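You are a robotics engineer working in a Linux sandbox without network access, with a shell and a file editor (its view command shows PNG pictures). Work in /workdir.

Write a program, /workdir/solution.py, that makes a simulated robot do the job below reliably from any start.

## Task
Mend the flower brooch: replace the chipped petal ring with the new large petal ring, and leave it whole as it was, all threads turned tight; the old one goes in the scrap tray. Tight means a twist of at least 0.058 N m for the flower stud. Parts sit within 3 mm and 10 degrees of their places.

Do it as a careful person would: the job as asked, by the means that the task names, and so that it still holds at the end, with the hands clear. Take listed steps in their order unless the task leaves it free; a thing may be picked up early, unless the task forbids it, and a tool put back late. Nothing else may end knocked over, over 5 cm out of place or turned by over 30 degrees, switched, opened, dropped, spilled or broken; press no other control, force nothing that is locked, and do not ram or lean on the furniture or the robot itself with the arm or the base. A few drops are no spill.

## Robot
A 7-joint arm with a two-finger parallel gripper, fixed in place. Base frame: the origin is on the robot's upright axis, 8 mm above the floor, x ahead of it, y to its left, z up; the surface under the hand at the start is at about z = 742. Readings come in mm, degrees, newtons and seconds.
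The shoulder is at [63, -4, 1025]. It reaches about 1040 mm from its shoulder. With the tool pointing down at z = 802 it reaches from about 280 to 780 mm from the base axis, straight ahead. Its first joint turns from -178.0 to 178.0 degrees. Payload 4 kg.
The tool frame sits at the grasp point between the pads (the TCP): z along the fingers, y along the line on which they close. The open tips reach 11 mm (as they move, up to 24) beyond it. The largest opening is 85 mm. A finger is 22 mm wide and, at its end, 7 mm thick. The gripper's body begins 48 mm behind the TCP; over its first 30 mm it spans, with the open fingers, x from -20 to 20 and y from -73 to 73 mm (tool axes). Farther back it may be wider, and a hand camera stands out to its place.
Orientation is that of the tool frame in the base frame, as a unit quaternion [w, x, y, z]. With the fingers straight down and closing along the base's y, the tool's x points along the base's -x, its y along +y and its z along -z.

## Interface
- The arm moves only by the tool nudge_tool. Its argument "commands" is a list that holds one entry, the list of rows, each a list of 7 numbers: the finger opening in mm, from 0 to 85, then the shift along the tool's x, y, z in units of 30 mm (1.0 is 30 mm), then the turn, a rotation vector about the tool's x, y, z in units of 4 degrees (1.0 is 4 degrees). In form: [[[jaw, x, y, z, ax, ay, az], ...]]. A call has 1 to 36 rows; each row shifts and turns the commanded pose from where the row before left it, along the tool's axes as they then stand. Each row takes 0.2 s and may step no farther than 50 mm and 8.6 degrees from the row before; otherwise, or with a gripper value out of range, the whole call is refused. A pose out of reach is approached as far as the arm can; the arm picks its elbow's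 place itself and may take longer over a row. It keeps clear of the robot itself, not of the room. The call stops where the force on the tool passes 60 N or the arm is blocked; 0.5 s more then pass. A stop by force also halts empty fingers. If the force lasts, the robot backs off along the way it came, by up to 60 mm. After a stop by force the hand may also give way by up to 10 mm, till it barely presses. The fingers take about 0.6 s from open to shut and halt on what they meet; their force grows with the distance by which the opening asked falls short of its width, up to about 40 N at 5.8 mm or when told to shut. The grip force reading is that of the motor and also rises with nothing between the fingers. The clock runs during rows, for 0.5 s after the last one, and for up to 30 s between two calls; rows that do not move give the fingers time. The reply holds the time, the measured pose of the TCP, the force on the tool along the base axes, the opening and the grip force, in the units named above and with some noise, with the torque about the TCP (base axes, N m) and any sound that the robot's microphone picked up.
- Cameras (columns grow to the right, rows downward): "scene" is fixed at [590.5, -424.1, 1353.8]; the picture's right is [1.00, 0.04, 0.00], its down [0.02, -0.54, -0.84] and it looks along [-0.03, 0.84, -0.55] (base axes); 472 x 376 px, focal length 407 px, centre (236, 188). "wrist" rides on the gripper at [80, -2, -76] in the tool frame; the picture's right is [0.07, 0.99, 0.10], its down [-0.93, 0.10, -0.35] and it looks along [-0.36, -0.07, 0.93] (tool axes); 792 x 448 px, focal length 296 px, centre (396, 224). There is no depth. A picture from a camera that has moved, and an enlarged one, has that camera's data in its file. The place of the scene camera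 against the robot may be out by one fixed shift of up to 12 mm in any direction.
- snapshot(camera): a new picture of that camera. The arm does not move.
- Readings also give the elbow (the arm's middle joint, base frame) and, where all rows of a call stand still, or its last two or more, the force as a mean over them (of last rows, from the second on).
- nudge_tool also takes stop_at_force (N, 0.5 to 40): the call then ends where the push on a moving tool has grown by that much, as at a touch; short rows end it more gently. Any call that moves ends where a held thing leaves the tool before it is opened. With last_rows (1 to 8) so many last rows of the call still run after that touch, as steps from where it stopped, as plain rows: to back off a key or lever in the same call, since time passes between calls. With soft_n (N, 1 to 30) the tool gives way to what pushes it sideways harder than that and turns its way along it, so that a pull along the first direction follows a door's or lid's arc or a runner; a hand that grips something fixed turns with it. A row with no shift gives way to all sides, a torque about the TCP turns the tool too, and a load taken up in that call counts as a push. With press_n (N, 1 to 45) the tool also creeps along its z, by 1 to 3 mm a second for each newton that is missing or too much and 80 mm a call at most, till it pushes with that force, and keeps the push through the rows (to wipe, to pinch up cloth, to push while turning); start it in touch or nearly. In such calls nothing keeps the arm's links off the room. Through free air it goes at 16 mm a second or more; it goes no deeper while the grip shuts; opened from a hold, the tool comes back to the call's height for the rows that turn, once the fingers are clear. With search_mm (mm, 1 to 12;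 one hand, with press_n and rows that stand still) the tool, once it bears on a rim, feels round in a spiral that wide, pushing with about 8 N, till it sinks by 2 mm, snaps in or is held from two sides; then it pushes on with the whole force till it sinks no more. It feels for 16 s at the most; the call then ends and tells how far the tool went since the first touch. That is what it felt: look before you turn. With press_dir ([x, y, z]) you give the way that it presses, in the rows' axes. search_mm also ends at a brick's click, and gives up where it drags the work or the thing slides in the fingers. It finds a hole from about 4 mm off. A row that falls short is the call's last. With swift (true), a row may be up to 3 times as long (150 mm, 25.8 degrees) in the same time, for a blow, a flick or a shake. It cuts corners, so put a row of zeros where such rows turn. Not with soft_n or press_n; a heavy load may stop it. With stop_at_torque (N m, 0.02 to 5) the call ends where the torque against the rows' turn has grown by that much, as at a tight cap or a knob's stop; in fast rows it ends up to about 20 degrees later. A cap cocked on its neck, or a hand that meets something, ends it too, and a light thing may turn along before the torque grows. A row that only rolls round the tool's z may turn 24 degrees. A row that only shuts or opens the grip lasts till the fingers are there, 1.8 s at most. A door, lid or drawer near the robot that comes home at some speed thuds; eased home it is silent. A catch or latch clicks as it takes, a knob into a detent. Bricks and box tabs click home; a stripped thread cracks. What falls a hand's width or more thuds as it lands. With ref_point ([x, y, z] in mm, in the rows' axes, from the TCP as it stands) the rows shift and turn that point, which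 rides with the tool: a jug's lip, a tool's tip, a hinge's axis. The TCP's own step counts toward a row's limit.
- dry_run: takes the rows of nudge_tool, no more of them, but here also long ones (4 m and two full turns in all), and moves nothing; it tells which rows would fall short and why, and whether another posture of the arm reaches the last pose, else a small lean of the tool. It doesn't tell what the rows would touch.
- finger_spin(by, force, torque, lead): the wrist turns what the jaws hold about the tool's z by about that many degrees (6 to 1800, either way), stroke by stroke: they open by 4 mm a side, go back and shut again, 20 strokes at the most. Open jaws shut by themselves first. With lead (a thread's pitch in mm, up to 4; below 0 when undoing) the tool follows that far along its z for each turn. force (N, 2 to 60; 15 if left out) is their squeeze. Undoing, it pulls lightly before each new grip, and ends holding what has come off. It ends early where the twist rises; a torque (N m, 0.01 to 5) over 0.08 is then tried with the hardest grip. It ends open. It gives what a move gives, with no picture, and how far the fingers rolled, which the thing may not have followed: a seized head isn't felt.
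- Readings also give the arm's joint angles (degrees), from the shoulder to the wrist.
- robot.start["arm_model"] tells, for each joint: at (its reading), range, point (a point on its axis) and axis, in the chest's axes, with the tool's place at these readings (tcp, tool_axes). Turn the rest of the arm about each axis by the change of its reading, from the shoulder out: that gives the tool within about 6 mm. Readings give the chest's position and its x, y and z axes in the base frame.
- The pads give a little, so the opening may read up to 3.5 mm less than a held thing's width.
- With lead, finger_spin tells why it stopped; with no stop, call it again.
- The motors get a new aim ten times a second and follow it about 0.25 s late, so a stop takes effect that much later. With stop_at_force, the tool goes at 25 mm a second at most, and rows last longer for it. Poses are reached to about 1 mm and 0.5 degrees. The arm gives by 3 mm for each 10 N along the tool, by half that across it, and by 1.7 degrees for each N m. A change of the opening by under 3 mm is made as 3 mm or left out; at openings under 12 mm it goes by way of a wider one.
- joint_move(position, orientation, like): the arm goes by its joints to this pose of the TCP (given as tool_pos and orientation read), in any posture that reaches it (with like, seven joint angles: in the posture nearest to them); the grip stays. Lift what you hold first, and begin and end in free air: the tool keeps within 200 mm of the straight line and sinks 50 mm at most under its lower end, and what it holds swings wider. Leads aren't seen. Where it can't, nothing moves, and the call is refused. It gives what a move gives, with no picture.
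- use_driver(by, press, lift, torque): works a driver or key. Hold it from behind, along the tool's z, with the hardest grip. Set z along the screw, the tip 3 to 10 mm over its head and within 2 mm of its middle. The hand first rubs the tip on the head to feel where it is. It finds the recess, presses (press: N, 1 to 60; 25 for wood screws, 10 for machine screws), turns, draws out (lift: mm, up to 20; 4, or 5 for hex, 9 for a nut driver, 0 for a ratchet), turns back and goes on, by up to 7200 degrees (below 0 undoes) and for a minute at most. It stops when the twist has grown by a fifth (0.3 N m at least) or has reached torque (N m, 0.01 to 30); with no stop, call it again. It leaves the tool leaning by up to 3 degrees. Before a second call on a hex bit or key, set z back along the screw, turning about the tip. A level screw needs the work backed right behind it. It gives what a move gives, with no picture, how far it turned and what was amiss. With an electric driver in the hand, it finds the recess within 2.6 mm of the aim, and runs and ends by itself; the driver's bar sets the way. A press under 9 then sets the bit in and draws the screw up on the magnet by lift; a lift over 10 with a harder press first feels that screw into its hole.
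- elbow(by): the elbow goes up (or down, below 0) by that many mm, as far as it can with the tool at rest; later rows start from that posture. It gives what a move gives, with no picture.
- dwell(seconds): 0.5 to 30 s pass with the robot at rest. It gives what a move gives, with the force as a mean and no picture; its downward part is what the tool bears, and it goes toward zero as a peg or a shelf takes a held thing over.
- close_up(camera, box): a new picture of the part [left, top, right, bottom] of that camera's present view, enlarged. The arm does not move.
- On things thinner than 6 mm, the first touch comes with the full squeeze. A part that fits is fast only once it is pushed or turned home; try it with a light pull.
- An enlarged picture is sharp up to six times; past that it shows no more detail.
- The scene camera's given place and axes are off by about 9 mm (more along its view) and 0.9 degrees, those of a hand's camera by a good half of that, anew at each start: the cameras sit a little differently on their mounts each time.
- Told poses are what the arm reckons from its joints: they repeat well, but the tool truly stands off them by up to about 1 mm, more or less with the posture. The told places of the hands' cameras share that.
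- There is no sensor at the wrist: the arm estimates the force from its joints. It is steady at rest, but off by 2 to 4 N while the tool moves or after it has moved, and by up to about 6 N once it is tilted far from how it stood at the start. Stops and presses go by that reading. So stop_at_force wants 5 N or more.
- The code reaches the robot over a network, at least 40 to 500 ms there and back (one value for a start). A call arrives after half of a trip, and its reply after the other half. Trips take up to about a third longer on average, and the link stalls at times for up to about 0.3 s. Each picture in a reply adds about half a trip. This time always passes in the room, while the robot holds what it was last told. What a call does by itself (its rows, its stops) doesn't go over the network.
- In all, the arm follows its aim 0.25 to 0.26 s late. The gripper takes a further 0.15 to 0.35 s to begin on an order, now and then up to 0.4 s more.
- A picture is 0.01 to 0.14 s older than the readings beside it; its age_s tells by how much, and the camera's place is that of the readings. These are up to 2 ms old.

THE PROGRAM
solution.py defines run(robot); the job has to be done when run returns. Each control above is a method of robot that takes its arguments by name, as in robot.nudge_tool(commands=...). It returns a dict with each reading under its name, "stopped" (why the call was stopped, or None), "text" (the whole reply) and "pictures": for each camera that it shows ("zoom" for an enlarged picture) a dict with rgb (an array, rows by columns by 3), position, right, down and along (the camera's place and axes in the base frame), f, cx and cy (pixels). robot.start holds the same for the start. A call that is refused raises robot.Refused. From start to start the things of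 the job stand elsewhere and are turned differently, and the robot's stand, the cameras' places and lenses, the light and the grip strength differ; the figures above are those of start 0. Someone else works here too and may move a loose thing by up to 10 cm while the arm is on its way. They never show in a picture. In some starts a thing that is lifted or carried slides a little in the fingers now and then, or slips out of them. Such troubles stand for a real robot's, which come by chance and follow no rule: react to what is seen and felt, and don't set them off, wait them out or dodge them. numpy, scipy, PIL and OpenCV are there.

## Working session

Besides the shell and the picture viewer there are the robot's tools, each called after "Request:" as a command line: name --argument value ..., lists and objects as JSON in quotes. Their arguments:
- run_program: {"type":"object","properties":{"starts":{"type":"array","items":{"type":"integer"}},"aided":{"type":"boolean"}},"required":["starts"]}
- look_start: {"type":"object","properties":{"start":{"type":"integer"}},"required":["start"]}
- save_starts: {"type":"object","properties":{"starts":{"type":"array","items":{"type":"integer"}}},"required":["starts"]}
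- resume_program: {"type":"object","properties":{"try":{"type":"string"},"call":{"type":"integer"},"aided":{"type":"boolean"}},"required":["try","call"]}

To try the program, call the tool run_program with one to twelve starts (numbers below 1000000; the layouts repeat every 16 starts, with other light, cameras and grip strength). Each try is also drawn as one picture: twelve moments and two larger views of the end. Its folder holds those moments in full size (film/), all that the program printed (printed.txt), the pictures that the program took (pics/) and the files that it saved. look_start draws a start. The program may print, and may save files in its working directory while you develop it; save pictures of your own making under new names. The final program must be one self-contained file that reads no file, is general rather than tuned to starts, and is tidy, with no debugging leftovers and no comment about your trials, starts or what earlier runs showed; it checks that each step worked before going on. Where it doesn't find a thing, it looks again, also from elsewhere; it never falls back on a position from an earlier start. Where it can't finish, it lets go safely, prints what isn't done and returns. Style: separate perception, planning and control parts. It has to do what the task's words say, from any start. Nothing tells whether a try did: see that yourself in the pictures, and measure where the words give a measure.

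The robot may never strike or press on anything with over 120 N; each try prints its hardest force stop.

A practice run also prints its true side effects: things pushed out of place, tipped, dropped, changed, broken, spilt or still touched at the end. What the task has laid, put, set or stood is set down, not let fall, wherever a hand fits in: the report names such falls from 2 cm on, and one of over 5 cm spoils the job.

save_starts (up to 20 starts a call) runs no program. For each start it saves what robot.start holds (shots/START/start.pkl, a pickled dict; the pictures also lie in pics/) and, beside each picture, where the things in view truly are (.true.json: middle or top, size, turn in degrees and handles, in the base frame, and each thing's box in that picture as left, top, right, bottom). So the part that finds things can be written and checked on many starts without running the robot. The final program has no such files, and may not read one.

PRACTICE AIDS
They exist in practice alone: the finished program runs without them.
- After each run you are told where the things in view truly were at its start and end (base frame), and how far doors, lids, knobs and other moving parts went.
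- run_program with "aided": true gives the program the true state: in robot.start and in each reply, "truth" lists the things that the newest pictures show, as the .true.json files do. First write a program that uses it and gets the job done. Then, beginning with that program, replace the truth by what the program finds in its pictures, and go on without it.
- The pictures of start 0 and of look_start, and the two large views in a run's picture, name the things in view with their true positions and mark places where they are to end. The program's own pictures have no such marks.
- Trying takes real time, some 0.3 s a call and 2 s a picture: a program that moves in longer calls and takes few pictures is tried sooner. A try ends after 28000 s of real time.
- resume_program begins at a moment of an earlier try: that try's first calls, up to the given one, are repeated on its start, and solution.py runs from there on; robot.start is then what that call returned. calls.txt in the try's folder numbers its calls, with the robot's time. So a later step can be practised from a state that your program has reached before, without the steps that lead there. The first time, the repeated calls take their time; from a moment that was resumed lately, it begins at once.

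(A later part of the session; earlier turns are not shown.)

```bash
cd /workdir && ls && wc -l src/*.py && cat dev/build.sh && cat src/00_head.py src/10_geom.py src/20_solids.py src/30_view.py
```

```text
dev
old
pics
runs
shots
solution.py
src
start0
tab.py
   19 src/00_head.py
   94 src/10_geom.py
  111 src/20_solids.py
   62 src/30_view.py
  170 src/40_fit.py
  129 src/50_things.py
  252 src/60_find.py
  289 src/70_plan.py
  136 src/80_control.py
  368 src/90_job.py
 1630 total
cd /workdir; if [ "$1" = final ]; then cat src/*.py > solution.py; else cat src/*.py dev/harness.py $1 > solution.py; fi; python3 -m py_compile solution.py && wc -l solution.py; rm -rf __pycache__
"""Mend the flower brooch: swap its chipped petal ring for the new one.

Lengths are in mm, angles in degrees, and places in the base frame unless said otherwise.
"""
import functools
import math
from dataclasses import dataclass, field, replace
from typing import Callable

import cv2
import numpy as np
from scipy.optimize import least_squares
from scipy.spatial.transform import Rotation


class Setback(Exception):
    """A step did not work."""


# --------------------------------------------------------------------------- geometry

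UP = np.array([0.0, 0.0, 1.0])


def unit(v):
    return v / np.maximum(np.linalg.norm(v, axis=-1, keepdims=True), 1e-9)


def wrap(angle, period=360.0):
    return (angle + period / 2) % period - period / 2


def heading(angle):
    return np.array([math.cos(math.radians(angle)), math.sin(math.radians(angle)), 0.0])


def bearing(v):
    return math.degrees(math.atan2(v[1], v[0]))


def at_height(point, z):
    return np.array([point[0], point[1], z], float)


def level_distance(a, b):
    return np.linalg.norm((np.asarray(a) - np.asarray(b))[..., :2], axis=-1)


def turn(vector):
    """Rotation matrix of a rotation vector in degrees."""
    return cv2.Rodrigues(np.radians(np.asarray(vector, float)))[0]


def turn_vector(matrix):
    return Rotation.from_matrix(matrix).as_rotvec(degrees=True)


@dataclass
class Pose:
    """A frame: its origin and its axes (columns) in the parent frame."""
    p: np.ndarray
    R: np.ndarray

    def __matmul__(self, other):
        return Pose(self.p + self.R @ other.p, self.R @ other.R)

    def inverse(self):
        return Pose(-self.R.T @ self.p, self.R.T)

    def apply(self, points):
        return np.asarray(points) @ self.R.T + self.p

    def shifted(self, by):
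        return Pose(self.p + by, self.R)

    def backed(self, distance):
        """Drawn back along its own z axis."""
        return self.shifted(-distance * self.R[:, 2])

    def nudged(self, numbers):
        """Shifted by numbers[:3] and turned about its origin by numbers[3:6]."""
        return Pose(self.p + numbers[:3], turn(numbers[3:6]) @ self.R)

    def rolled(self, angle):
        return Pose(self.p, self.R @ turn(angle * UP))

    def swung(self, vector, pivot):
        return Pose(pivot + turn(vector) @ (self.p - pivot), turn(vector) @ self.R)

    def gap_to(self, other):
        """The shift and the turn that lead to another pose."""
        return other.p - self.p, turn_vector(other.R @ self.R.T)

    def near(self, other, distance, angle):
        shift, twist = self.gap_to(other)
        return np.linalg.norm(shift) < distance and np.linalg.norm(twist) < angle

    @property
    def tilt(self):
        return math.degrees(math.acos(np.clip(self.R[2, 2], -1, 1)))

    @property
    def yaw(self):
        return bearing(self.R[:, 0])


def upright(point, yaw=0.0):
    return Pose(np.array(point, float), turn([0, 0, yaw]))


UPSIDE_DOWN = Pose(np.zeros(3), turn([180, 0, 0]))


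# --------------------------------------------------------------------------- perception: shapes
# Every piece gives its contour as seen from an eye (points and tangents) and tells which
# points it hides from that eye.

def circle_points(count):
    angles = (np.arange(count) + 0.5) * 2 * np.pi / count
    return np.cos(angles)[:, None], np.sin(angles)[:, None]


class Lobe:
    """An ellipsoid that points away from the z axis: a petal, a leaf or a dome."""

    def __init__(self, angle, radius, height, rise, half_axes, count=28):
        self.centre = radius * heading(angle) + height * UP
        self.stretch = turn([0, 0, angle]) @ turn([0, -rise, 0]) @ np.diag(half_axes)
        self.shrink = np.linalg.inv(self.stretch)
        self.count = count

    def contour(self, eye):
        e = self.shrink @ (eye - self.centre)
        u = unit(np.cross(e, [1.0, 0.01, 0.0]))
        v = np.cross(unit(e), u)
        cos, sin = circle_points(self.count)
        points = e / (e @ e) + math.sqrt(1 - 1 / (e @ e)) * (cos * u + sin * v)
        return points @ self.stretch.T + self.centre, (cos * v - sin * u) @ self.stretch.T

    def hides(self, points, eye):
        start = (points - self.centre) @ self.shrink.T
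        ray = unit((eye - points) @ self.shrink.T)
        nearest = start + np.maximum(-np.sum(start * ray, 1), 0)[:, None] * ray
        return np.sum(nearest ** 2, 1) < 0.98


class Rim:
    """A level circle round the z axis."""

    def __init__(self, radius, height, count=32):
        cos, sin = circle_points(count)
        self.points = np.hstack([radius * cos, radius * sin, np.full_like(cos, height)])
        self.tangents = np.hstack([-sin, cos, 0 * cos])

    def contour(self, eye):
        return self.points, self.tangents

    def hides(self, points, eye):
        return np.zeros(len(points), bool)


class Frame(Rim):
    """The straight sides of a level rectangle."""

    def __init__(self, length, width, height, count=20):
        steps = np.linspace(-0.8, 0.8, count)[:, None]
        sides = [(heading(a), heading(a + 90)) for a in (0, 90, 180, 270)]
        square = np.vstack([out + steps * along for out, along in sides])
        self.points = square * [length / 2, width / 2, 0] + height * UP
        self.tangents = np.vstack([np.tile(along, (count, 1)) for _, along in sides])


class Barrel:
    """A cylinder round the z axis; its contour is its two sides."""

    def __init__(self, radius, low, high, count=0):
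        self.radius, self.low, self.high, self.count = radius, low, high, count

    def contour(self, eye):
        spread = math.degrees(math.acos(min(1.0, self.radius / max(math.hypot(*eye[:2]), 1e-6))))
        heights = np.linspace(self.low, self.high, self.count + 2)[1:-1, None] * UP
        points = np.vstack([self.radius * heading(bearing(eye) + s) + heights for s in (-spread, spread)])
        return points, np.tile(UP, (len(points), 1))

    def hides(self, points, eye):
        ray = eye - points + 1e-9
        span = np.sort((np.array([self.low + 0.05, self.high - 0.05]) - points[:, 2:]) / ray[:, 2:], axis=1)
        along = -np.sum(points[:, :2] * ray[:, :2], 1) / np.sum(ray[:, :2] ** 2, 1)
        along = np.clip(along, np.maximum(span[:, 0], 0), span[:, 1])
        gap = np.linalg.norm(points[:, :2] + along[:, None] * ray[:, :2], axis=1)
        return (span[:, 1] > 0) & (gap < self.radius - 0.05)


class Lathe:
    """A convex, turned solid, given as (radius, height) from its foot up."""

    def __init__(self, *profile, count=72):
        self.radii, self.heights = np.transpose(profile)
        self.surface, self.count = np.vstack([Rim(radius, height, 60).points for radius, height in profile]), count

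    def contour(self, eye):
        u = unit(np.cross(eye, [1.0, 0.01, 0.0]))
        rays = (self.surface - eye) @ np.column_stack([u, np.cross(unit(eye), u), unit(eye)])
        corners = cv2.convexHull((rays[:, :2] / rays[:, 2:]).astype(np.float32), returnPoints=False).ravel()
        loop = self.surface[np.append(corners, corners[0])]
        sides = np.diff(loop, axis=0)
        way = np.r_[0, np.cumsum(np.linalg.norm(np.cross(sides, eye), axis=1))]
        part, side = np.modf(np.interp((np.arange(self.count) + 0.5) / self.count, way / way[-1], np.arange(len(way))))
        side = side.astype(int)
        return loop[side] + part[:, None] * sides[side], sides[side]

    def hides(self, points, eye):
        probes = points + np.reshape([0.3, 0.8, 1.6, 3, 5, 8, 12], (-1, 1, 1)) * unit(eye - points)
        radii = np.interp(probes[..., 2], self.heights, self.radii, left=0, right=0)
        return np.any(np.hypot(probes[..., 0], probes[..., 1]) < radii - 0.03, axis=0)


def outline(shape, eye, cover=()):
    """The contour of a shape (a list of pieces) that neither it nor `cover` hides."""
    points, tangents = (np.vstack(a) for a in zip(*(piece.contour(eye) for piece in shape)))
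    hidden = np.any([piece.hides(points, eye) for piece in (*shape, *cover)], axis=0)
    return points[~hidden], unit(tangents[~hidden])


# --------------------------------------------------------------------------- perception: pictures

class View:
    """A picture with its camera; `blinds` are boxes in the frame `tool` that block its sight."""

    def __init__(self, picture, correction=None, tool=None, blinds=()):
        self.rgb = np.ascontiguousarray(picture["rgb"], np.uint8)
        self.f = picture["f"]
        self.centre = np.array([picture["cx"], picture["cy"]]) - 0.5
        axes = np.array([picture[k] for k in ("right", "down", "along")], float).T
        self.told = Pose(np.array(picture["position"], float), Rotation.from_matrix(axes).as_matrix())
        self.camera = self.told @ correction if correction else self.told
        self.tool, self.blinds = tool, blinds
        lab = cv2.cvtColor(self.rgb.astype(np.float32) / 255, cv2.COLOR_RGB2Lab)
        self.lab = cv2.GaussianBlur(lab, (0, 0), 0.9)

    def project(self, points, camera=None):
        local = (camera or self.camera).inverse().apply(points)
        return self.f * local[..., :2] / np.maximum(local[..., 2:], 1e-3) + self.centre

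    def on_level(self, pixel, z):
        ray = self.camera.R @ np.append((np.asarray(pixel) - self.centre) / self.f, 1)
        return self.camera.p + ray * (z - self.camera.p[2]) / ray[2]

    def pixels_per_mm(self, point):
        return self.f / max(self.camera.inverse().apply(point)[2], 1.0)

    def colours(self, pixels):
        grid = np.asarray(pixels, np.float32).reshape(len(pixels), -1, 2)
        values = cv2.remap(self.lab, grid, None, cv2.INTER_LINEAR, borderMode=cv2.BORDER_REPLICATE)
        return values.reshape(*np.shape(pixels)[:-1], 3)

    def sees(self, points):
        """Which points lie in the picture and not behind the hand."""
        pixels = self.project(points)
        seen = np.all((pixels > 2) & (pixels < np.array(self.rgb.shape[1::-1]) - 3), axis=-1)
        if self.tool is not None:
            to_tool = self.tool.inverse()
            eye = to_tool.apply(self.camera.p)
            rays = to_tool.apply(points) - eye + 1e-9
            for low, high in self.blinds:
                a, b = (low - eye) / rays, (high - eye) / rays
                enter, leave = np.minimum(a, b).max(-1), np.maximum(a, b).min(-1)
                seen &= (enter > leave) | (enter > 1) | (leave < 0)
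        return seen


def tip_reach(opening):
    """How far the finger tips stand beyond the TCP."""
    return math.sqrt(57.5 ** 2 - (opening / 2 - 5.5) ** 2) - 33.0


def hand_boxes(opening):
    """Boxes in the tool frame round the pads, the finger links and the gripper's body."""
    half, tip = opening / 2, tip_reach(opening)
    boxes = [([-38, -45, -150], [38, 45, -48])]
    for near, far, width, front in ((half - 0.3, half + 8, 11.7, tip + 0.7), (half + 3, half + 20, 14, tip - 13),
                                    (half + 3, 75, 20, tip - 36)):
        boxes += [([-width, near, -60], [width, far, front]), ([-width, -far, -60], [width, -near, front])]
    return np.array(boxes, float)
```

```bash
cd /workdir && cat src/40_fit.py src/50_things.py
```

```text
class Map:
    """A view laid flat on a level plane: a square round `middle`, `step` mm to a cell."""

    def __init__(self, view, middle, radius, step):
        self.step, half = step, int(radius / step)
        x, y = np.meshgrid(*[np.arange(-half, half + 1) * step] * 2)
        self.points = middle + np.stack([x, y, 0 * x], -1)
        self.seen = view.sees(self.points)
        smooth = cv2.GaussianBlur(view.lab, (0, 0), min(0.4 * step * view.pixels_per_mm(middle), 5))
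        self.lab = cv2.remap(smooth, view.project(self.points).astype(np.float32), None, cv2.INTER_LINEAR,
                             borderMode=cv2.BORDER_REPLICATE)


def gradients(lab):
    return (cv2.Sobel(lab, cv2.CV_32F, *order, scale=1 / 8) for order in ((1, 0), (0, 1)))


def edge_field(lab, seen, spread):
    """Edge directions as doubled angles (cos, sin); their length is near 1 at every clear edge."""
    gx, gy = gradients(lab)
    cos, sin, power = (cv2.GaussianBlur(a.sum(2), (0, 0), spread)
                       for a in (gx * gx - gy * gy, 2 * gx * gy, gx * gx + gy * gy))
    floor = 4 * np.median(power[seen]) + 0.1 if seen.any() else 1.0
    return (np.stack([cos, sin], -1) * (seen / (power + floor))[..., None]).astype(np.float32)


def doubled_normals(tangents):
    x, y = unit(tangents).T
    return np.stack([y * y - x * x, -2 * x * y], -1)


@dataclass
class Model:
    """A shape at its present size, with the pieces of other things that stand in front of it."""
    shape: list
    size: float = 1.0
    cover: tuple = ()

    def contour(self, view, pose):
        """The visible contour in the model's own frame."""
        points, tangents = outline(self.shape, pose.inverse().apply(view.camera.p) / self.size, self.cover)
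        seen = view.sees(pose.apply(points * self.size))
        return points[seen] * self.size, tangents[seen]


def peaks(scores, count, spacing):
    """The highest values of an array that lie `spacing` cells apart, with their cells."""
    scores = scores.astype(np.float32)
    for _ in range(count):
        row, column = np.unravel_index(scores.argmax(), scores.shape)
        yield float(scores[row, column]), (row, column)
        cv2.circle(scores, (int(column), int(row)), int(spacing), float(scores.min()), -1)


def best_first(hits):
    return sorted(hits, key=lambda hit: -hit[0])


def search(view, model, poses, radius, step=0.6, count=1):
    """Slides poses that lie over one another sideways by up to `radius`; gives the best (score, pose)."""
    found, maps, eye = [], {}, view.camera.p
    for pose in poses:
        points, tangents = outline(model.shape, pose.inverse().apply(eye) / model.size, model.cover)
        points = pose.apply(points * model.size)
        z = 3 * round(points[:, 2].mean() / 3)
        flat, ahead = (eye + (p - eye) * (z - eye[2]) / (p - eye)[:, 2:]
                       for p in (points, points + tangents @ pose.R.T))
        cells = np.round((flat - pose.p)[:, :2] / step).clip(-150, 150).astype(int)
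        half = np.abs(cells).max()
        if z not in maps:
            plane = Map(view, at_height(pose.p, z), radius + half * step, step)
            maps[z] = plane, edge_field(plane.lab, plane.seen, 1.0), level_distance(plane.points, pose.p) < radius
        plane, edges, allowed = maps[z]
        kernel = np.zeros((2 * half + 1, 2 * half + 1, 2), np.float32)
        np.add.at(kernel, (cells[:, 1] + half, cells[:, 0] + half), doubled_normals((ahead - flat)[:, :2]))
        scores = sum(cv2.filter2D(edges[..., k], -1, kernel[..., k], borderType=cv2.BORDER_CONSTANT) for k in (0, 1))
        found += [(score, Pose(at_height(plane.points[cell], pose.p[2]), pose.R))
                  for score, cell in peaks(scores * allowed / len(cells), count, 15 / step)]
    best = []
    for score, pose in best_first(found):
        if len(best) < count and all(level_distance(pose.p, other.p) > 15 for _, other in best):
            best.append((score, pose))
    return best


def nearest_edges(view, points, tangents, reach):
    """Looks across the contour for edges: their pixels, normals (mm per pixel) and weights."""
    pixels = view.project(points)
    along = unit(view.project(points + 0.1 * tangents) - pixels)
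    across = along[:, ::-1] * [1, -1]
    density = view.pixels_per_mm(points.mean(0))
    span = max(3, round(reach * density))
    steps = np.arange(-span - 2, span + 3)
    lines = pixels[:, None] + steps[:, None] * across[:, None]
    profiles = np.mean([view.colours(lines + s * density * along[:, None]) for s in (-0.3, 0, 0.3)], axis=0)
    slope = np.linalg.norm(profiles[:, 2:] - profiles[:, :-2], axis=2) / 2
    before, middle, after = slope[:, :-2], slope[:, 1:-1], slope[:, 2:]
    merit = middle * (middle >= np.maximum(before, after)) * np.exp(-(steps[2:-2] / span) ** 2)
    pick = np.arange(len(points)), merit.argmax(1)
    shift = 0.5 * (before - after)[pick] / np.minimum((before + after - 2 * middle)[pick], -1e-6)
    offsets = steps[2:-2][pick[1]] + np.clip(shift, -0.5, 0.5)
    return pixels + offsets[:, None] * across, across / density, merit[pick] ** 2 / (merit[pick] ** 2 + 3)


def adjust(sightings, place, spreads, reaches, start=None):
    """Finds the numbers that lay models on the edges in their views.

    `sightings` holds (view, model) pairs; place(numbers, i) gives the camera, the pose and the
    change of size for sighting i; `spreads` tells how far from 0 each number may lie.
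    """
    numbers = np.zeros(len(spreads)) if start is None else np.array(start, float)
    for reach in reaches:
        normal = np.diag(1 / np.square(spreads))
        pull = normal @ numbers
        for i, (view, model) in enumerate(sightings):
            view.camera, pose, size = place(numbers, i)
            points, tangents = model.contour(view, pose)
            if len(points) < 8:
                continue
            edges, across, weights = nearest_edges(view, pose.apply(points * size), tangents @ pose.R.T, reach)

            def misfit(trial):
                camera, pose, size = place(trial, i)
                return np.sum((view.project(pose.apply(points * size), camera) - edges) * across, 1)

            errors = misfit(numbers)
            slopes = np.array([(misfit(numbers + d) - errors) / 0.01 for d in 0.01 * np.eye(len(numbers))])
            weighted = slopes * weights / (1 + (errors / (0.3 * reach)) ** 2) / 0.25 ** 2
            normal, pull = normal + weighted @ slopes.T, pull + weighted @ errors
        numbers = numbers - np.linalg.solve(normal, pull)
    return numbers


def fit(views, model, pose, spreads, grain=0.6):
    """The pose near the given one at which the model fits all views."""
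    numbers = adjust([(view, model) for view in views], lambda n, i: (views[i].camera, pose.nudged(n), 1.0),
                     spreads, grain * np.array([3, 3, 2.5, 2.5, 1.7, 1.7, 1.2, 1.2]))
    return pose.nudged(numbers)


@functools.lru_cache(8)
def picture_edges(view, spread):
    return edge_field(view.lab, np.ones(view.lab.shape[:2], bool), spread)


def agreement(view, model, pose):
    """From 0 to 1: how much of the model's contour lies along edges of the picture."""
    points, tangents = model.contour(view, pose)
    if len(points) < 20:
        return 0.0
    pixels = view.project(pose.apply(points))
    edges = picture_edges(view, max(0.7, round(0.6 * view.pixels_per_mm(pose.p)) / 4))
    columns, rows = np.round(pixels).astype(int).T
    wanted = doubled_normals(view.project(pose.apply(points + 0.1 * tangents)) - pixels)
    return float(np.mean(np.sum(edges[rows, columns] * wanted, 1)))


def coverage(view, model, pose):
    """From 0 to 1: how much of the detail within a convex model's silhouette lies along its contour."""
    pixels = np.round(view.project(pose.apply(model.contour(view, pose)[0]))).astype(np.int32)
    left, top, width, height = cv2.boundingRect(pixels)
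    inside, along = np.zeros((2, height, width), np.uint8)
    cv2.fillConvexPoly(inside, cv2.convexHull(pixels) - np.int32([left, top]), 1)
    for x, y in pixels.tolist():
        cv2.circle(along, (x - left, y - top), round(0.6 * view.pixels_per_mm(pose.p)), 1, -1)
    gx, gy = gradients(view.lab[top:top + height, left:left + width])
    detail = np.sum(gx * gx + gy * gy, -1) * inside
    return float(np.sum(detail * along) / (np.sum(detail) + 1e-6))


# --------------------------------------------------------------------------- perception: the things

def chroma(lab):
    return np.hypot(lab[..., 1], lab[..., 2])


def hue(lab):
    return np.degrees(np.arctan2(lab[..., 2], lab[..., 1]))


def tinted(middle, spread, strength):
    """A test for colours of about this hue."""
    return lambda lab: (np.abs(wrap(hue(lab) - middle)) < spread) & (chroma(lab) > strength)


def is_pale(lab):
    return (chroma(lab) < 30) & (lab[..., 0] > 25)


def is_gold(lab):
    return tinted(88, 52, 12)(lab) | (lab[..., 0] > 95)


is_red, is_green = tinted(22, 42, 15), tinted(145, 30, 20)


def wreath(radius, height, count):
    return np.array([radius * heading(a) + height * UP for a in np.arange(count) * 360 / count])


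@dataclass(eq=False)
class Part:
    """A part of the brooch at its usual size, with its origin in its middle."""
    name: str
    shape: list
    radius: float
    height: float
    width: float        # between the pads
    seat: float         # how high over the desk its middle sits in the brooch
    colour: Callable
    skin: np.ndarray    # points that show this colour
    pinch: tuple = ()   # how wide two petals are, and how far from the middle
    grain: float = 0.6  # how finely it is searched for
    upset: float = 180  # its tilt when it has fallen over
    balance: float = 92  # the tilt from which it still drops on its foot
    doubt: tuple = (0.47, 0.67)   # likenesses under these are not the part; over them, surely so


PETAL = 45.0
PETALS = np.arange(0, 360, PETAL)
LARGE_SHAPE = [*(Lobe(a, 15.93, 0.9, 18.8, [11.45, 8.19, 1.2]) for a in PETALS),
               Rim(5.95, 3.75, 24), Rim(2.35, 2.8, 12), Barrel(6.75, -5.3, 2.8)]
SMALL_SHAPE = [*(Lobe(a, 11.8, 1.2, 18.1, [6.8, 5.6, 1.6]) for a in PETALS),
               Rim(6.69, 2.85, 24), Rim(2.41, 3.0, 12), Barrel(7.2, -3.8, 2.4)]
STUD_SHAPE = [Lathe((5.66, -8.3), (7.22, -6.2), (7.22, 3.45), (6.56, 5.76), (3.4, 7.85), (0, 8.2)),
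              Rim(2.96, -8.3, 20), Rim(5.66, -8.3, 32), Rim(7.22, 3.25, 20), Rim(6.56, 5.76, 40)]
STUD_BEADS = [Rim(7.25, height, 60) for height in (2.7, 3.3, 3.9)]

OLD_RING = Part("chipped petal ring", LARGE_SHAPE, 27.0, 10.6, 50.5, 69.1, is_red, wreath(14, 0.5, 24), (29.4, 16))
NEW_RING = replace(OLD_RING, name="new petal ring")
SMALL_RING = Part("small petal ring", SMALL_SHAPE, 18.3, 7.6, 34.2, 76.6, is_pale, wreath(12.5, 2, 24), (20.5, 11.6))
STUD = Part("flower stud", STUD_SHAPE, 7.2, 16.3, 14.1, 88.55, is_gold, wreath(3.5, 5.5, 24),
            grain=0.3, upset=88, balance=33, doubt=(0.5, 0.68))
PARTS = (OLD_RING, NEW_RING, SMALL_RING, STUD)

POST_TOP = 87.1
LEAVES, CLAMP = (-25, -155), 90
VISE_SHAPE = [Rim(50.05, 11.8, 96), *(Lobe(a, 23.1, 59.3, 0, [15.2, 7.6, 1.0], 40) for a in LEAVES),
              Rim(12.5, 62.75), Barrel(12.5, 60, 62.75), Barrel(20, 12, 52)]
VISE_TOPS = np.vstack([*(wreath(r, z, 48) for r, z in ((50, 7), (40, 7), (30, 7), (20, 32), (20, 52))),
                       *(r * heading(arm + a) + z * UP for arm, z in ((LEAVES[0], 61), (LEAVES[1], 61), (CLAMP, 50))
                         for r, a in ((17, -24), (17, 24), (25, -18), (25, 18), (33, -10), (33, 10), (38, 0), (44, 0)))])
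BLOSSOM_COVER = (Barrel(26, 69, 74),)
STUD_COVER = (Barrel(8, -3, 20),)
SMALL_RING_COVER = (Barrel(19, 3, 12), Barrel(8, -5, 28))
TRAY_SIZE, TRAY_FLOOR = (115, 95.5, 21), 4.0
HOLDER_SIZE, HOLDER_PIN = (86, 86, 11), 20.0
ROUGH_DESK = 742.0


@dataclass
class Bench:
    """What is known of the things on the desk."""
    size: float
    vise: Pose
    tray: Pose = None
    holder: Pose = None
    places: dict = field(default_factory=dict)
    mishaps: list = field(default_factory=list)   # poses of the hand at which a step failed
    lost: Part = None       # a part that has left the fingers and not been seen since
    thread: str = "tight"   # how the stud sits: tight, loose or jammed

    @property
    def desk(self):
        return self.vise.p[2]

    def model(self, part):
        return Model(part.shape, self.size)

    def seat(self, part):
        return self.vise.shifted(part.seat * self.size * UP)

    def foot(self, part, place):
        """The height of the lowest point of a part."""
        hull = np.vstack([wreath(part.radius, part.height / 2, 24), wreath(7, -part.height / 2, 24)])
        return place.apply(hull * self.size)[:, 2].min()

    def at_post(self, place):
        return level_distance(place.p, self.vise.p) < 4 and place.p[2] > self.desk + 55

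    def on_post(self, part):
        return part in self.places and self.at_post(self.places[part])

    def in_tray(self, part):
        place = self.places.get(part)
        inside = np.array(TRAY_SIZE) * [0.5, 0.5, 1] - [part.radius, part.radius, 5]
        return bool(place and self.tray and np.all(np.abs(self.tray.inverse().apply(place.p)) < inside))

    def move_vise(self, vise):
        for part in list(filter(self.on_post, PARTS)):
            self.places[part] = vise @ self.vise.inverse() @ self.places[part]
        self.vise = vise

    def move_tray(self, tray):
        for part in list(filter(self.in_tray, PARTS)):
            self.places[part] = self.places[part].shifted(tray.p - self.tray.p)
        self.tray = tray
```

```bash
cd /workdir && cat src/60_find.py
```

```text
# --------------------------------------------------------------------------- perception: finding things

def in_reach(point):
    return 230 < math.hypot(*point[:2]) < 860


def share(view, points, colour):
    """The share of these points that the view shows in this colour."""
    return float(np.mean(colour(view.colours(view.project(points))) & view.sees(points)))


def blueness(view, vise):
    """How much bluer or greener than grey the foot of a vise at this pose shows."""
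    return -np.percentile(view.colours(view.project(vise.apply(wreath(40, 12, 24))))[:, 1:].sum(1), 35)


def vise_feet(view):
    """Places on the desk that look like the round, blue foot of the vise, the likeliest first."""
    poses = [upright(view.on_level(view.centre, ROUGH_DESK + dz)) for dz in (0, 12)]
    hits = [(score + 0.015 * min(blueness(view, pose), 25), pose.p)
            for score, pose in search(view, Model(VISE_SHAPE[:1]), poses, 650, 2.5, 12)]
    return [point for score, point in best_first(hits) if score > 0.5 and in_reach(point)]


def find_blossom(view, near):
    """The small ring under its stud, near this point."""
    poses = [upright(near + dz * UP, yaw) for dz in (-12, -6, 0, 6, 12, 18) for yaw in np.arange(0, PETAL, 5)]
    score, pose = search(view, Model(SMALL_SHAPE, 1.0, STUD_COVER), poses, 35)[0]
    return pose if score > 0.45 and share(view, pose.apply(SMALL_RING.skin), is_pale) > 0.5 else None


def camera_correction(numbers):
    return upright([0, 0, 0]).nudged(numbers)


CAMERA_SPREADS = np.array([5, 5, 5, 0.5, 0.5, 0.5])


def calibrate_roughly(views, blossoms):
    """How the wrist camera sits off its told place (six numbers), and where the blossom is."""
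    pixels = [view.project(blossom.p) for view, blossom in zip(views, blossoms)]

    def misfit(numbers):
        correction, point = camera_correction(numbers), numbers[6:]
        errors = [view.project(point, view.told @ correction) - pixel for view, pixel in zip(views, pixels)]
        weights = [[1 / (0.4 * view.pixels_per_mm(blossoms[0].p))] for view in views]
        return np.r_[np.ravel(np.multiply(errors, weights)), numbers[:6] / CAMERA_SPREADS,
                     (point[2] - ROUGH_DESK - SMALL_RING.seat) / 15]

    return np.split(least_squares(misfit, np.r_[np.zeros(6), blossoms[-1].p]).x, [6])


def calibrate(views, blossoms):
    """From views of the whole brooch: the wrist camera's correction and the bench."""
    camera, middle = calibrate_roughly(views, blossoms)
    blossom, model = upright(middle, blossoms[-1].yaw), Model(SMALL_SHAPE, 1.0, STUD_COVER)

    def place(numbers, i):
        pose = blossom.shifted(numbers[6:9]).rolled(numbers[9])
        return views[i].told @ camera_correction(numbers), pose, 1 + numbers[10] / 100

    numbers = adjust([(view, model) for view in views], place, [*CAMERA_SPREADS, 3, 3, 3, 5, 3],
                     (2, 1.5, 1, 1, 0.7, 0.7, 0.5), np.r_[camera, np.zeros(5)])
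    _, blossom, model.size = place(numbers, 0)
    if min(agreement(view, model, blossom) for view in views) < 0.45:
        raise Setback("the views of the brooch disagree")
    vise = blossom.shifted(-SMALL_RING.seat * model.size * UP)
    vise = max((vise.rolled(a) for a in PETALS), key=lambda pose: sum(leafiness(v, pose) for v in views))
    bench = Bench(model.size, vise)
    bench.places = {part: bench.seat(part) for part in (OLD_RING, SMALL_RING, STUD)}
    return camera_correction(numbers), bench


def leafiness(view, vise):
    tips = [radius * heading(leaf + a) + 60 * UP for leaf in LEAVES for a in (-7, 0, 7) for radius in (29, 33)]
    return share(view, vise.apply(tips), is_green)


def find_vise(view, bench, radius):
    """The vise, within `radius` of where it was."""
    _, pose = search(view, Model(VISE_SHAPE[:1], bench.size), [bench.vise], radius, 1.0)[0]
    turns = sorted(np.arange(-180, 180, 4), key=abs)
    pose = max((pose.rolled(a) for a in turns), key=lambda turned: round(2 * leafiness(view, turned), 1))
    covered = bench.on_post(OLD_RING) or bench.on_post(NEW_RING)
    model = Model(VISE_SHAPE, bench.size, BLOSSOM_COVER if covered else ())
    pose = fit([view], model, pose, [3, 3, 0.01, 0.01, 0.01, 8])
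    return pose if agreement(view, model, pose) > (0.5 if blueness(view, pose) > -10 else 0.7) else None


def still_there(view, bench):
    """Whether the foot of the vise shows where it was."""
    return agreement(view, Model(VISE_SHAPE[:1], bench.size, (*VISE_SHAPE[1:], *BLOSSOM_COVER)), bench.vise) > 0.3


def find_box(view, bench, sides, near, radius):
    """A grey, rectangular thing on the desk: the tray or the holder."""
    model, least = Model([Frame(*sides)], bench.size), 0.68 if sides == TRAY_SIZE else 0.55
    poses = [upright(at_height(near, bench.desk), yaw) for yaw in np.arange(0, 90 if sides[0] == sides[1] else 180, 3)]
    for score, pose in search(view, model, poses, radius, 2.0, 3):
        if score > least and in_reach(pose.p) and share(view, pose.apply(wreath(0.35 * sides[1], 11, 24)), is_pale) > 0.5:
            return fit([view], model, pose, [2, 2, 0.01, 0.01, 0.01, 2], 1.2)
    return None


def attitudes(part, tilts):
    """Orientations of a part that is tipped by these angles in any direction."""
    yaws = [0] if part is STUD else np.arange(0, PETAL, 5)
    return [turn(tilt * heading(way)) @ turn(yaw * UP) for tilt in tilts for yaw in yaws
            for way in np.linspace(0, 360, 1 + round(23 * math.sin(math.radians(tilt))), endpoint=False)]


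def looks_like(view, part, pose):
    return share(view, pose.apply(part.skin), part.colour) > 0.6


def could_lie(bench, part, pose):
    """Whether there is room for a part at this pose, and something to bear it."""
    height = pose.p[2] - bench.desk
    if any(np.linalg.norm(pose.p - place.p) < 4 for other, place in bench.places.items() if other is not part):
        return False
    if level_distance(pose.p, bench.vise.p) < 10:
        return (STUD.seat - 4 if part is STUD else 60) < height / bench.size < 105
    return in_reach(pose.p) and -4 < height < (100 if level_distance(pose.p, bench.vise.p) < 50 else 45)


def is_other_part(view, bench, part, pose):
    """Whether what shows at this pose is another part, such as a ring's hub in place of the stud."""
    if pose.p[2] > bench.desk + 55:
        return part in (OLD_RING, NEW_RING) and bench.on_post(OLD_RING if part is NEW_RING else NEW_RING)
    others = np.reshape([place.p for other, place in bench.places.items() if other is not part], (-1, 3))
    if np.any(np.linalg.norm(view.project(others) - view.project(pose.p), axis=1) < 12 * view.pixels_per_mm(pose.p)):
        return True
    rings = (NEW_RING, SMALL_RING) if part is STUD else ()
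    return any(search(view, bench.model(ring), [Pose(pose.p, R) for R in attitudes(ring, (0, 180))], 7)[0][0] > 0.45
               for ring in rings)


def spot_part(view, bench, part, near, radius):
    """Rough poses at which a part may be, as (score, pose) with the likeliest first."""
    turns = attitudes(part, (0, part.upset))
    poses = [Pose(at_height(near, bench.desk + part.height / 2 + dz), R) for dz in (0, HOLDER_SIZE[2]) for R in turns]
    hits = search(view, bench.model(part), poses, radius, 0.6 if radius < 80 or part is STUD else 1.0, 6)
    if level_distance(near, bench.vise.p) < radius:
        poses = [Pose(bench.seat(part).p + dz * UP, R) for dz in (-8, 0, 8) for R in turns]
        hits += search(view, bench.model(part), poses, 36)
    return [(score, pose) for score, pose in best_first(hits) if score > part.doubt[0] - 0.12
            and could_lie(bench, part, pose) and looks_like(view, part, pose) and not is_other_part(view, bench, part, pose)]


def meeting_point(views, points):
    """Where the lines of sight through these points meet, or the nearest place to the points."""
    normal, pull = 0, 0
    for view, point in zip(views, points):
        ray = unit(point - view.camera.p)
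        across = np.eye(3) - 0.995 * np.outer(ray, ray)
        normal, pull = normal + across, pull + across @ point
    return np.linalg.solve(normal, pull)


def likeness(view, bench, part, pose):
    """How well a view shows a part at about this pose. The stud is nearly round, so its inner detail counts too."""
    model = bench.model(part)
    pose = fit([view], model, pose, [0.15, 0.15, 0.15, 0.5, 0.5, 0.5], part.grain)
    score = agreement(view, model, pose) * looks_like(view, part, pose)
    if part is STUD and score > 0:
        score *= 0.5 + 0.65 * coverage(view, Model([*STUD_SHAPE, *STUD_BEADS], bench.size), pose)
    return score


def rival_attitudes(part):
    """Groups of orientations to try, the likeliest first."""
    if part is STUD:
        return np.array_split(attitudes(part, range(0, 181, 15)), 24)
    return [attitudes(part, tilts) for tilts in ((0, 14), (180, 166), (28,), (90,), (45, 150))]


def measure_part(views, bench, part, guess):
    """The pose of a part that lies near the guess; of a ring's like turns, the one nearest to it."""
    model, best_score, best = bench.model(part), 0.0, None
    like_guess = [guess.R @ R for R in attitudes(part, (0,))]
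    trials = [(like_guess, 6, 0.03), *((turns, 6, 0.07) for turns in rival_attitudes(part))]
    for turns, play, handicap in [(like_guess, 0.1, 0), *trials] if part is STUD else trials:
        poses = [Pose(guess.p + dz * UP, R) for dz in (0, -5, 5) for R in turns]
        hits = [search(view, model, poses, 14, part.grain)[0][1] for view in views]
        pose = Pose(meeting_point(views, [hit.p for hit in hits]), hits[-1].R)
        pose = fit(views, model, pose, [3, 3, 3, play, play, play], part.grain)
        scores = [likeness(view, bench, part, pose) for view in views]
        score = (min(scores) + scores[-1]) / 2 - handicap
        if score > best_score and min(scores) > 0.45:
            best_score, best = score, pose
        if best_score > part.doubt[1]:
            break
    if best_score < part.doubt[0]:
        return None
    roll = (guess.inverse() @ best).yaw
    return best.rolled(-roll if part is STUD else wrap(roll, PETAL) - roll)


def measure_held(view, bench, part, guess):
    """Like measure_part, in the tool frame. The view is turned as if the hand pointed down."""
    view.camera, view.tool = UPSIDE_DOWN @ view.tool.inverse() @ view.camera, UPSIDE_DOWN
    place = measure_part([view], bench, part, UPSIDE_DOWN @ guess)
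    return place and UPSIDE_DOWN @ place


def right_way_up(views, bench, ring, pose):
    """A ring has the same outline either way up: this pose or its twin, whichever the views show better."""
    twin = fit(views, bench.model(ring), pose @ UPSIDE_DOWN.shifted(0.7 * ring.height * UP), [3, 3, 3, 6, 6, 6])
    scores = [likeness(views[-1], bench, ring, rival) + 0.02 * (rival.tilt < 90) for rival in (pose, twin)]
    return pose if scores[0] >= scores[1] else twin


def measure_at_rest(views, bench, part, guess):
    """Like measure_part, for a part that is not held. Of a stud on the post only the height is in doubt."""
    if part is not STUD or not bench.at_post(guess):
        return measure_part(views, bench, part, guess)
    model, starts = bench.model(STUD), [bench.seat(STUD).shifted(dz * UP) for dz in np.arange(-3, 7)]
    poses = [fit(views, model, start, [0.1, 0.1, 3, 0.01, 0.01, 0.01], STUD.grain) for start in starts]
    best = max(poses, key=lambda pose: sum(agreement(view, model, pose) for view in views))
    return best if np.mean([likeness(view, bench, STUD, best) for view in views]) > 0.48 else None


def measure_covered_ring(views, bench, ring):
    """The pose of a ring in the whole brooch, where the parts over it hide its middle."""
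    model = Model(ring.shape, bench.size, STUD_COVER if ring is SMALL_RING else SMALL_RING_COVER)
    poses = [bench.places[ring].rolled(roll) for roll in np.arange(-21, 24, 3)]
    pose = fit(views, model, search(views[0], model, poses, 3)[0][1], [1, 1, 1, 2, 2, 4])
    return pose if min(agreement(view, model, pose) for view in views) > 0.4 else None


def bare_desk(plane, vise):
    """Which cells of a map show wood like that round the vise, thin streaks of grain included."""
    distance = level_distance(plane.points, vise.p)
    around = plane.seen & (distance > 60) & (distance < 140)
    if not around.any():
        return around
    wood = np.median(plane.lab[around], axis=0)
    gx, gy = gradients(plane.lab)
    bare = tinted(hue(wood), 16, 0.45 * chroma(wood))(plane.lab) & (np.sum(gx * gx + gy * gy, -1) < 16) & plane.seen
    _, labels = cv2.connectedComponents((~bare).astype(np.uint8))
    thick = cv2.distanceTransform((~bare).astype(np.uint8), cv2.DIST_L2, 5) * plane.step > 6
    return ~np.isin(labels, labels[thick])


def free_desk(views, vise):
    """A grid of points on the desk round the vise, and how far each is from anything but bare desk."""
    planes = [Map(view, vise.p, 280, 2) for view in views]
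    bare = np.any([bare_desk(plane, vise) for plane in planes], axis=0)
    room = cv2.distanceTransform(bare.astype(np.uint8), cv2.DIST_L2, 5) * planes[0].step
    return planes[0].points, room
```

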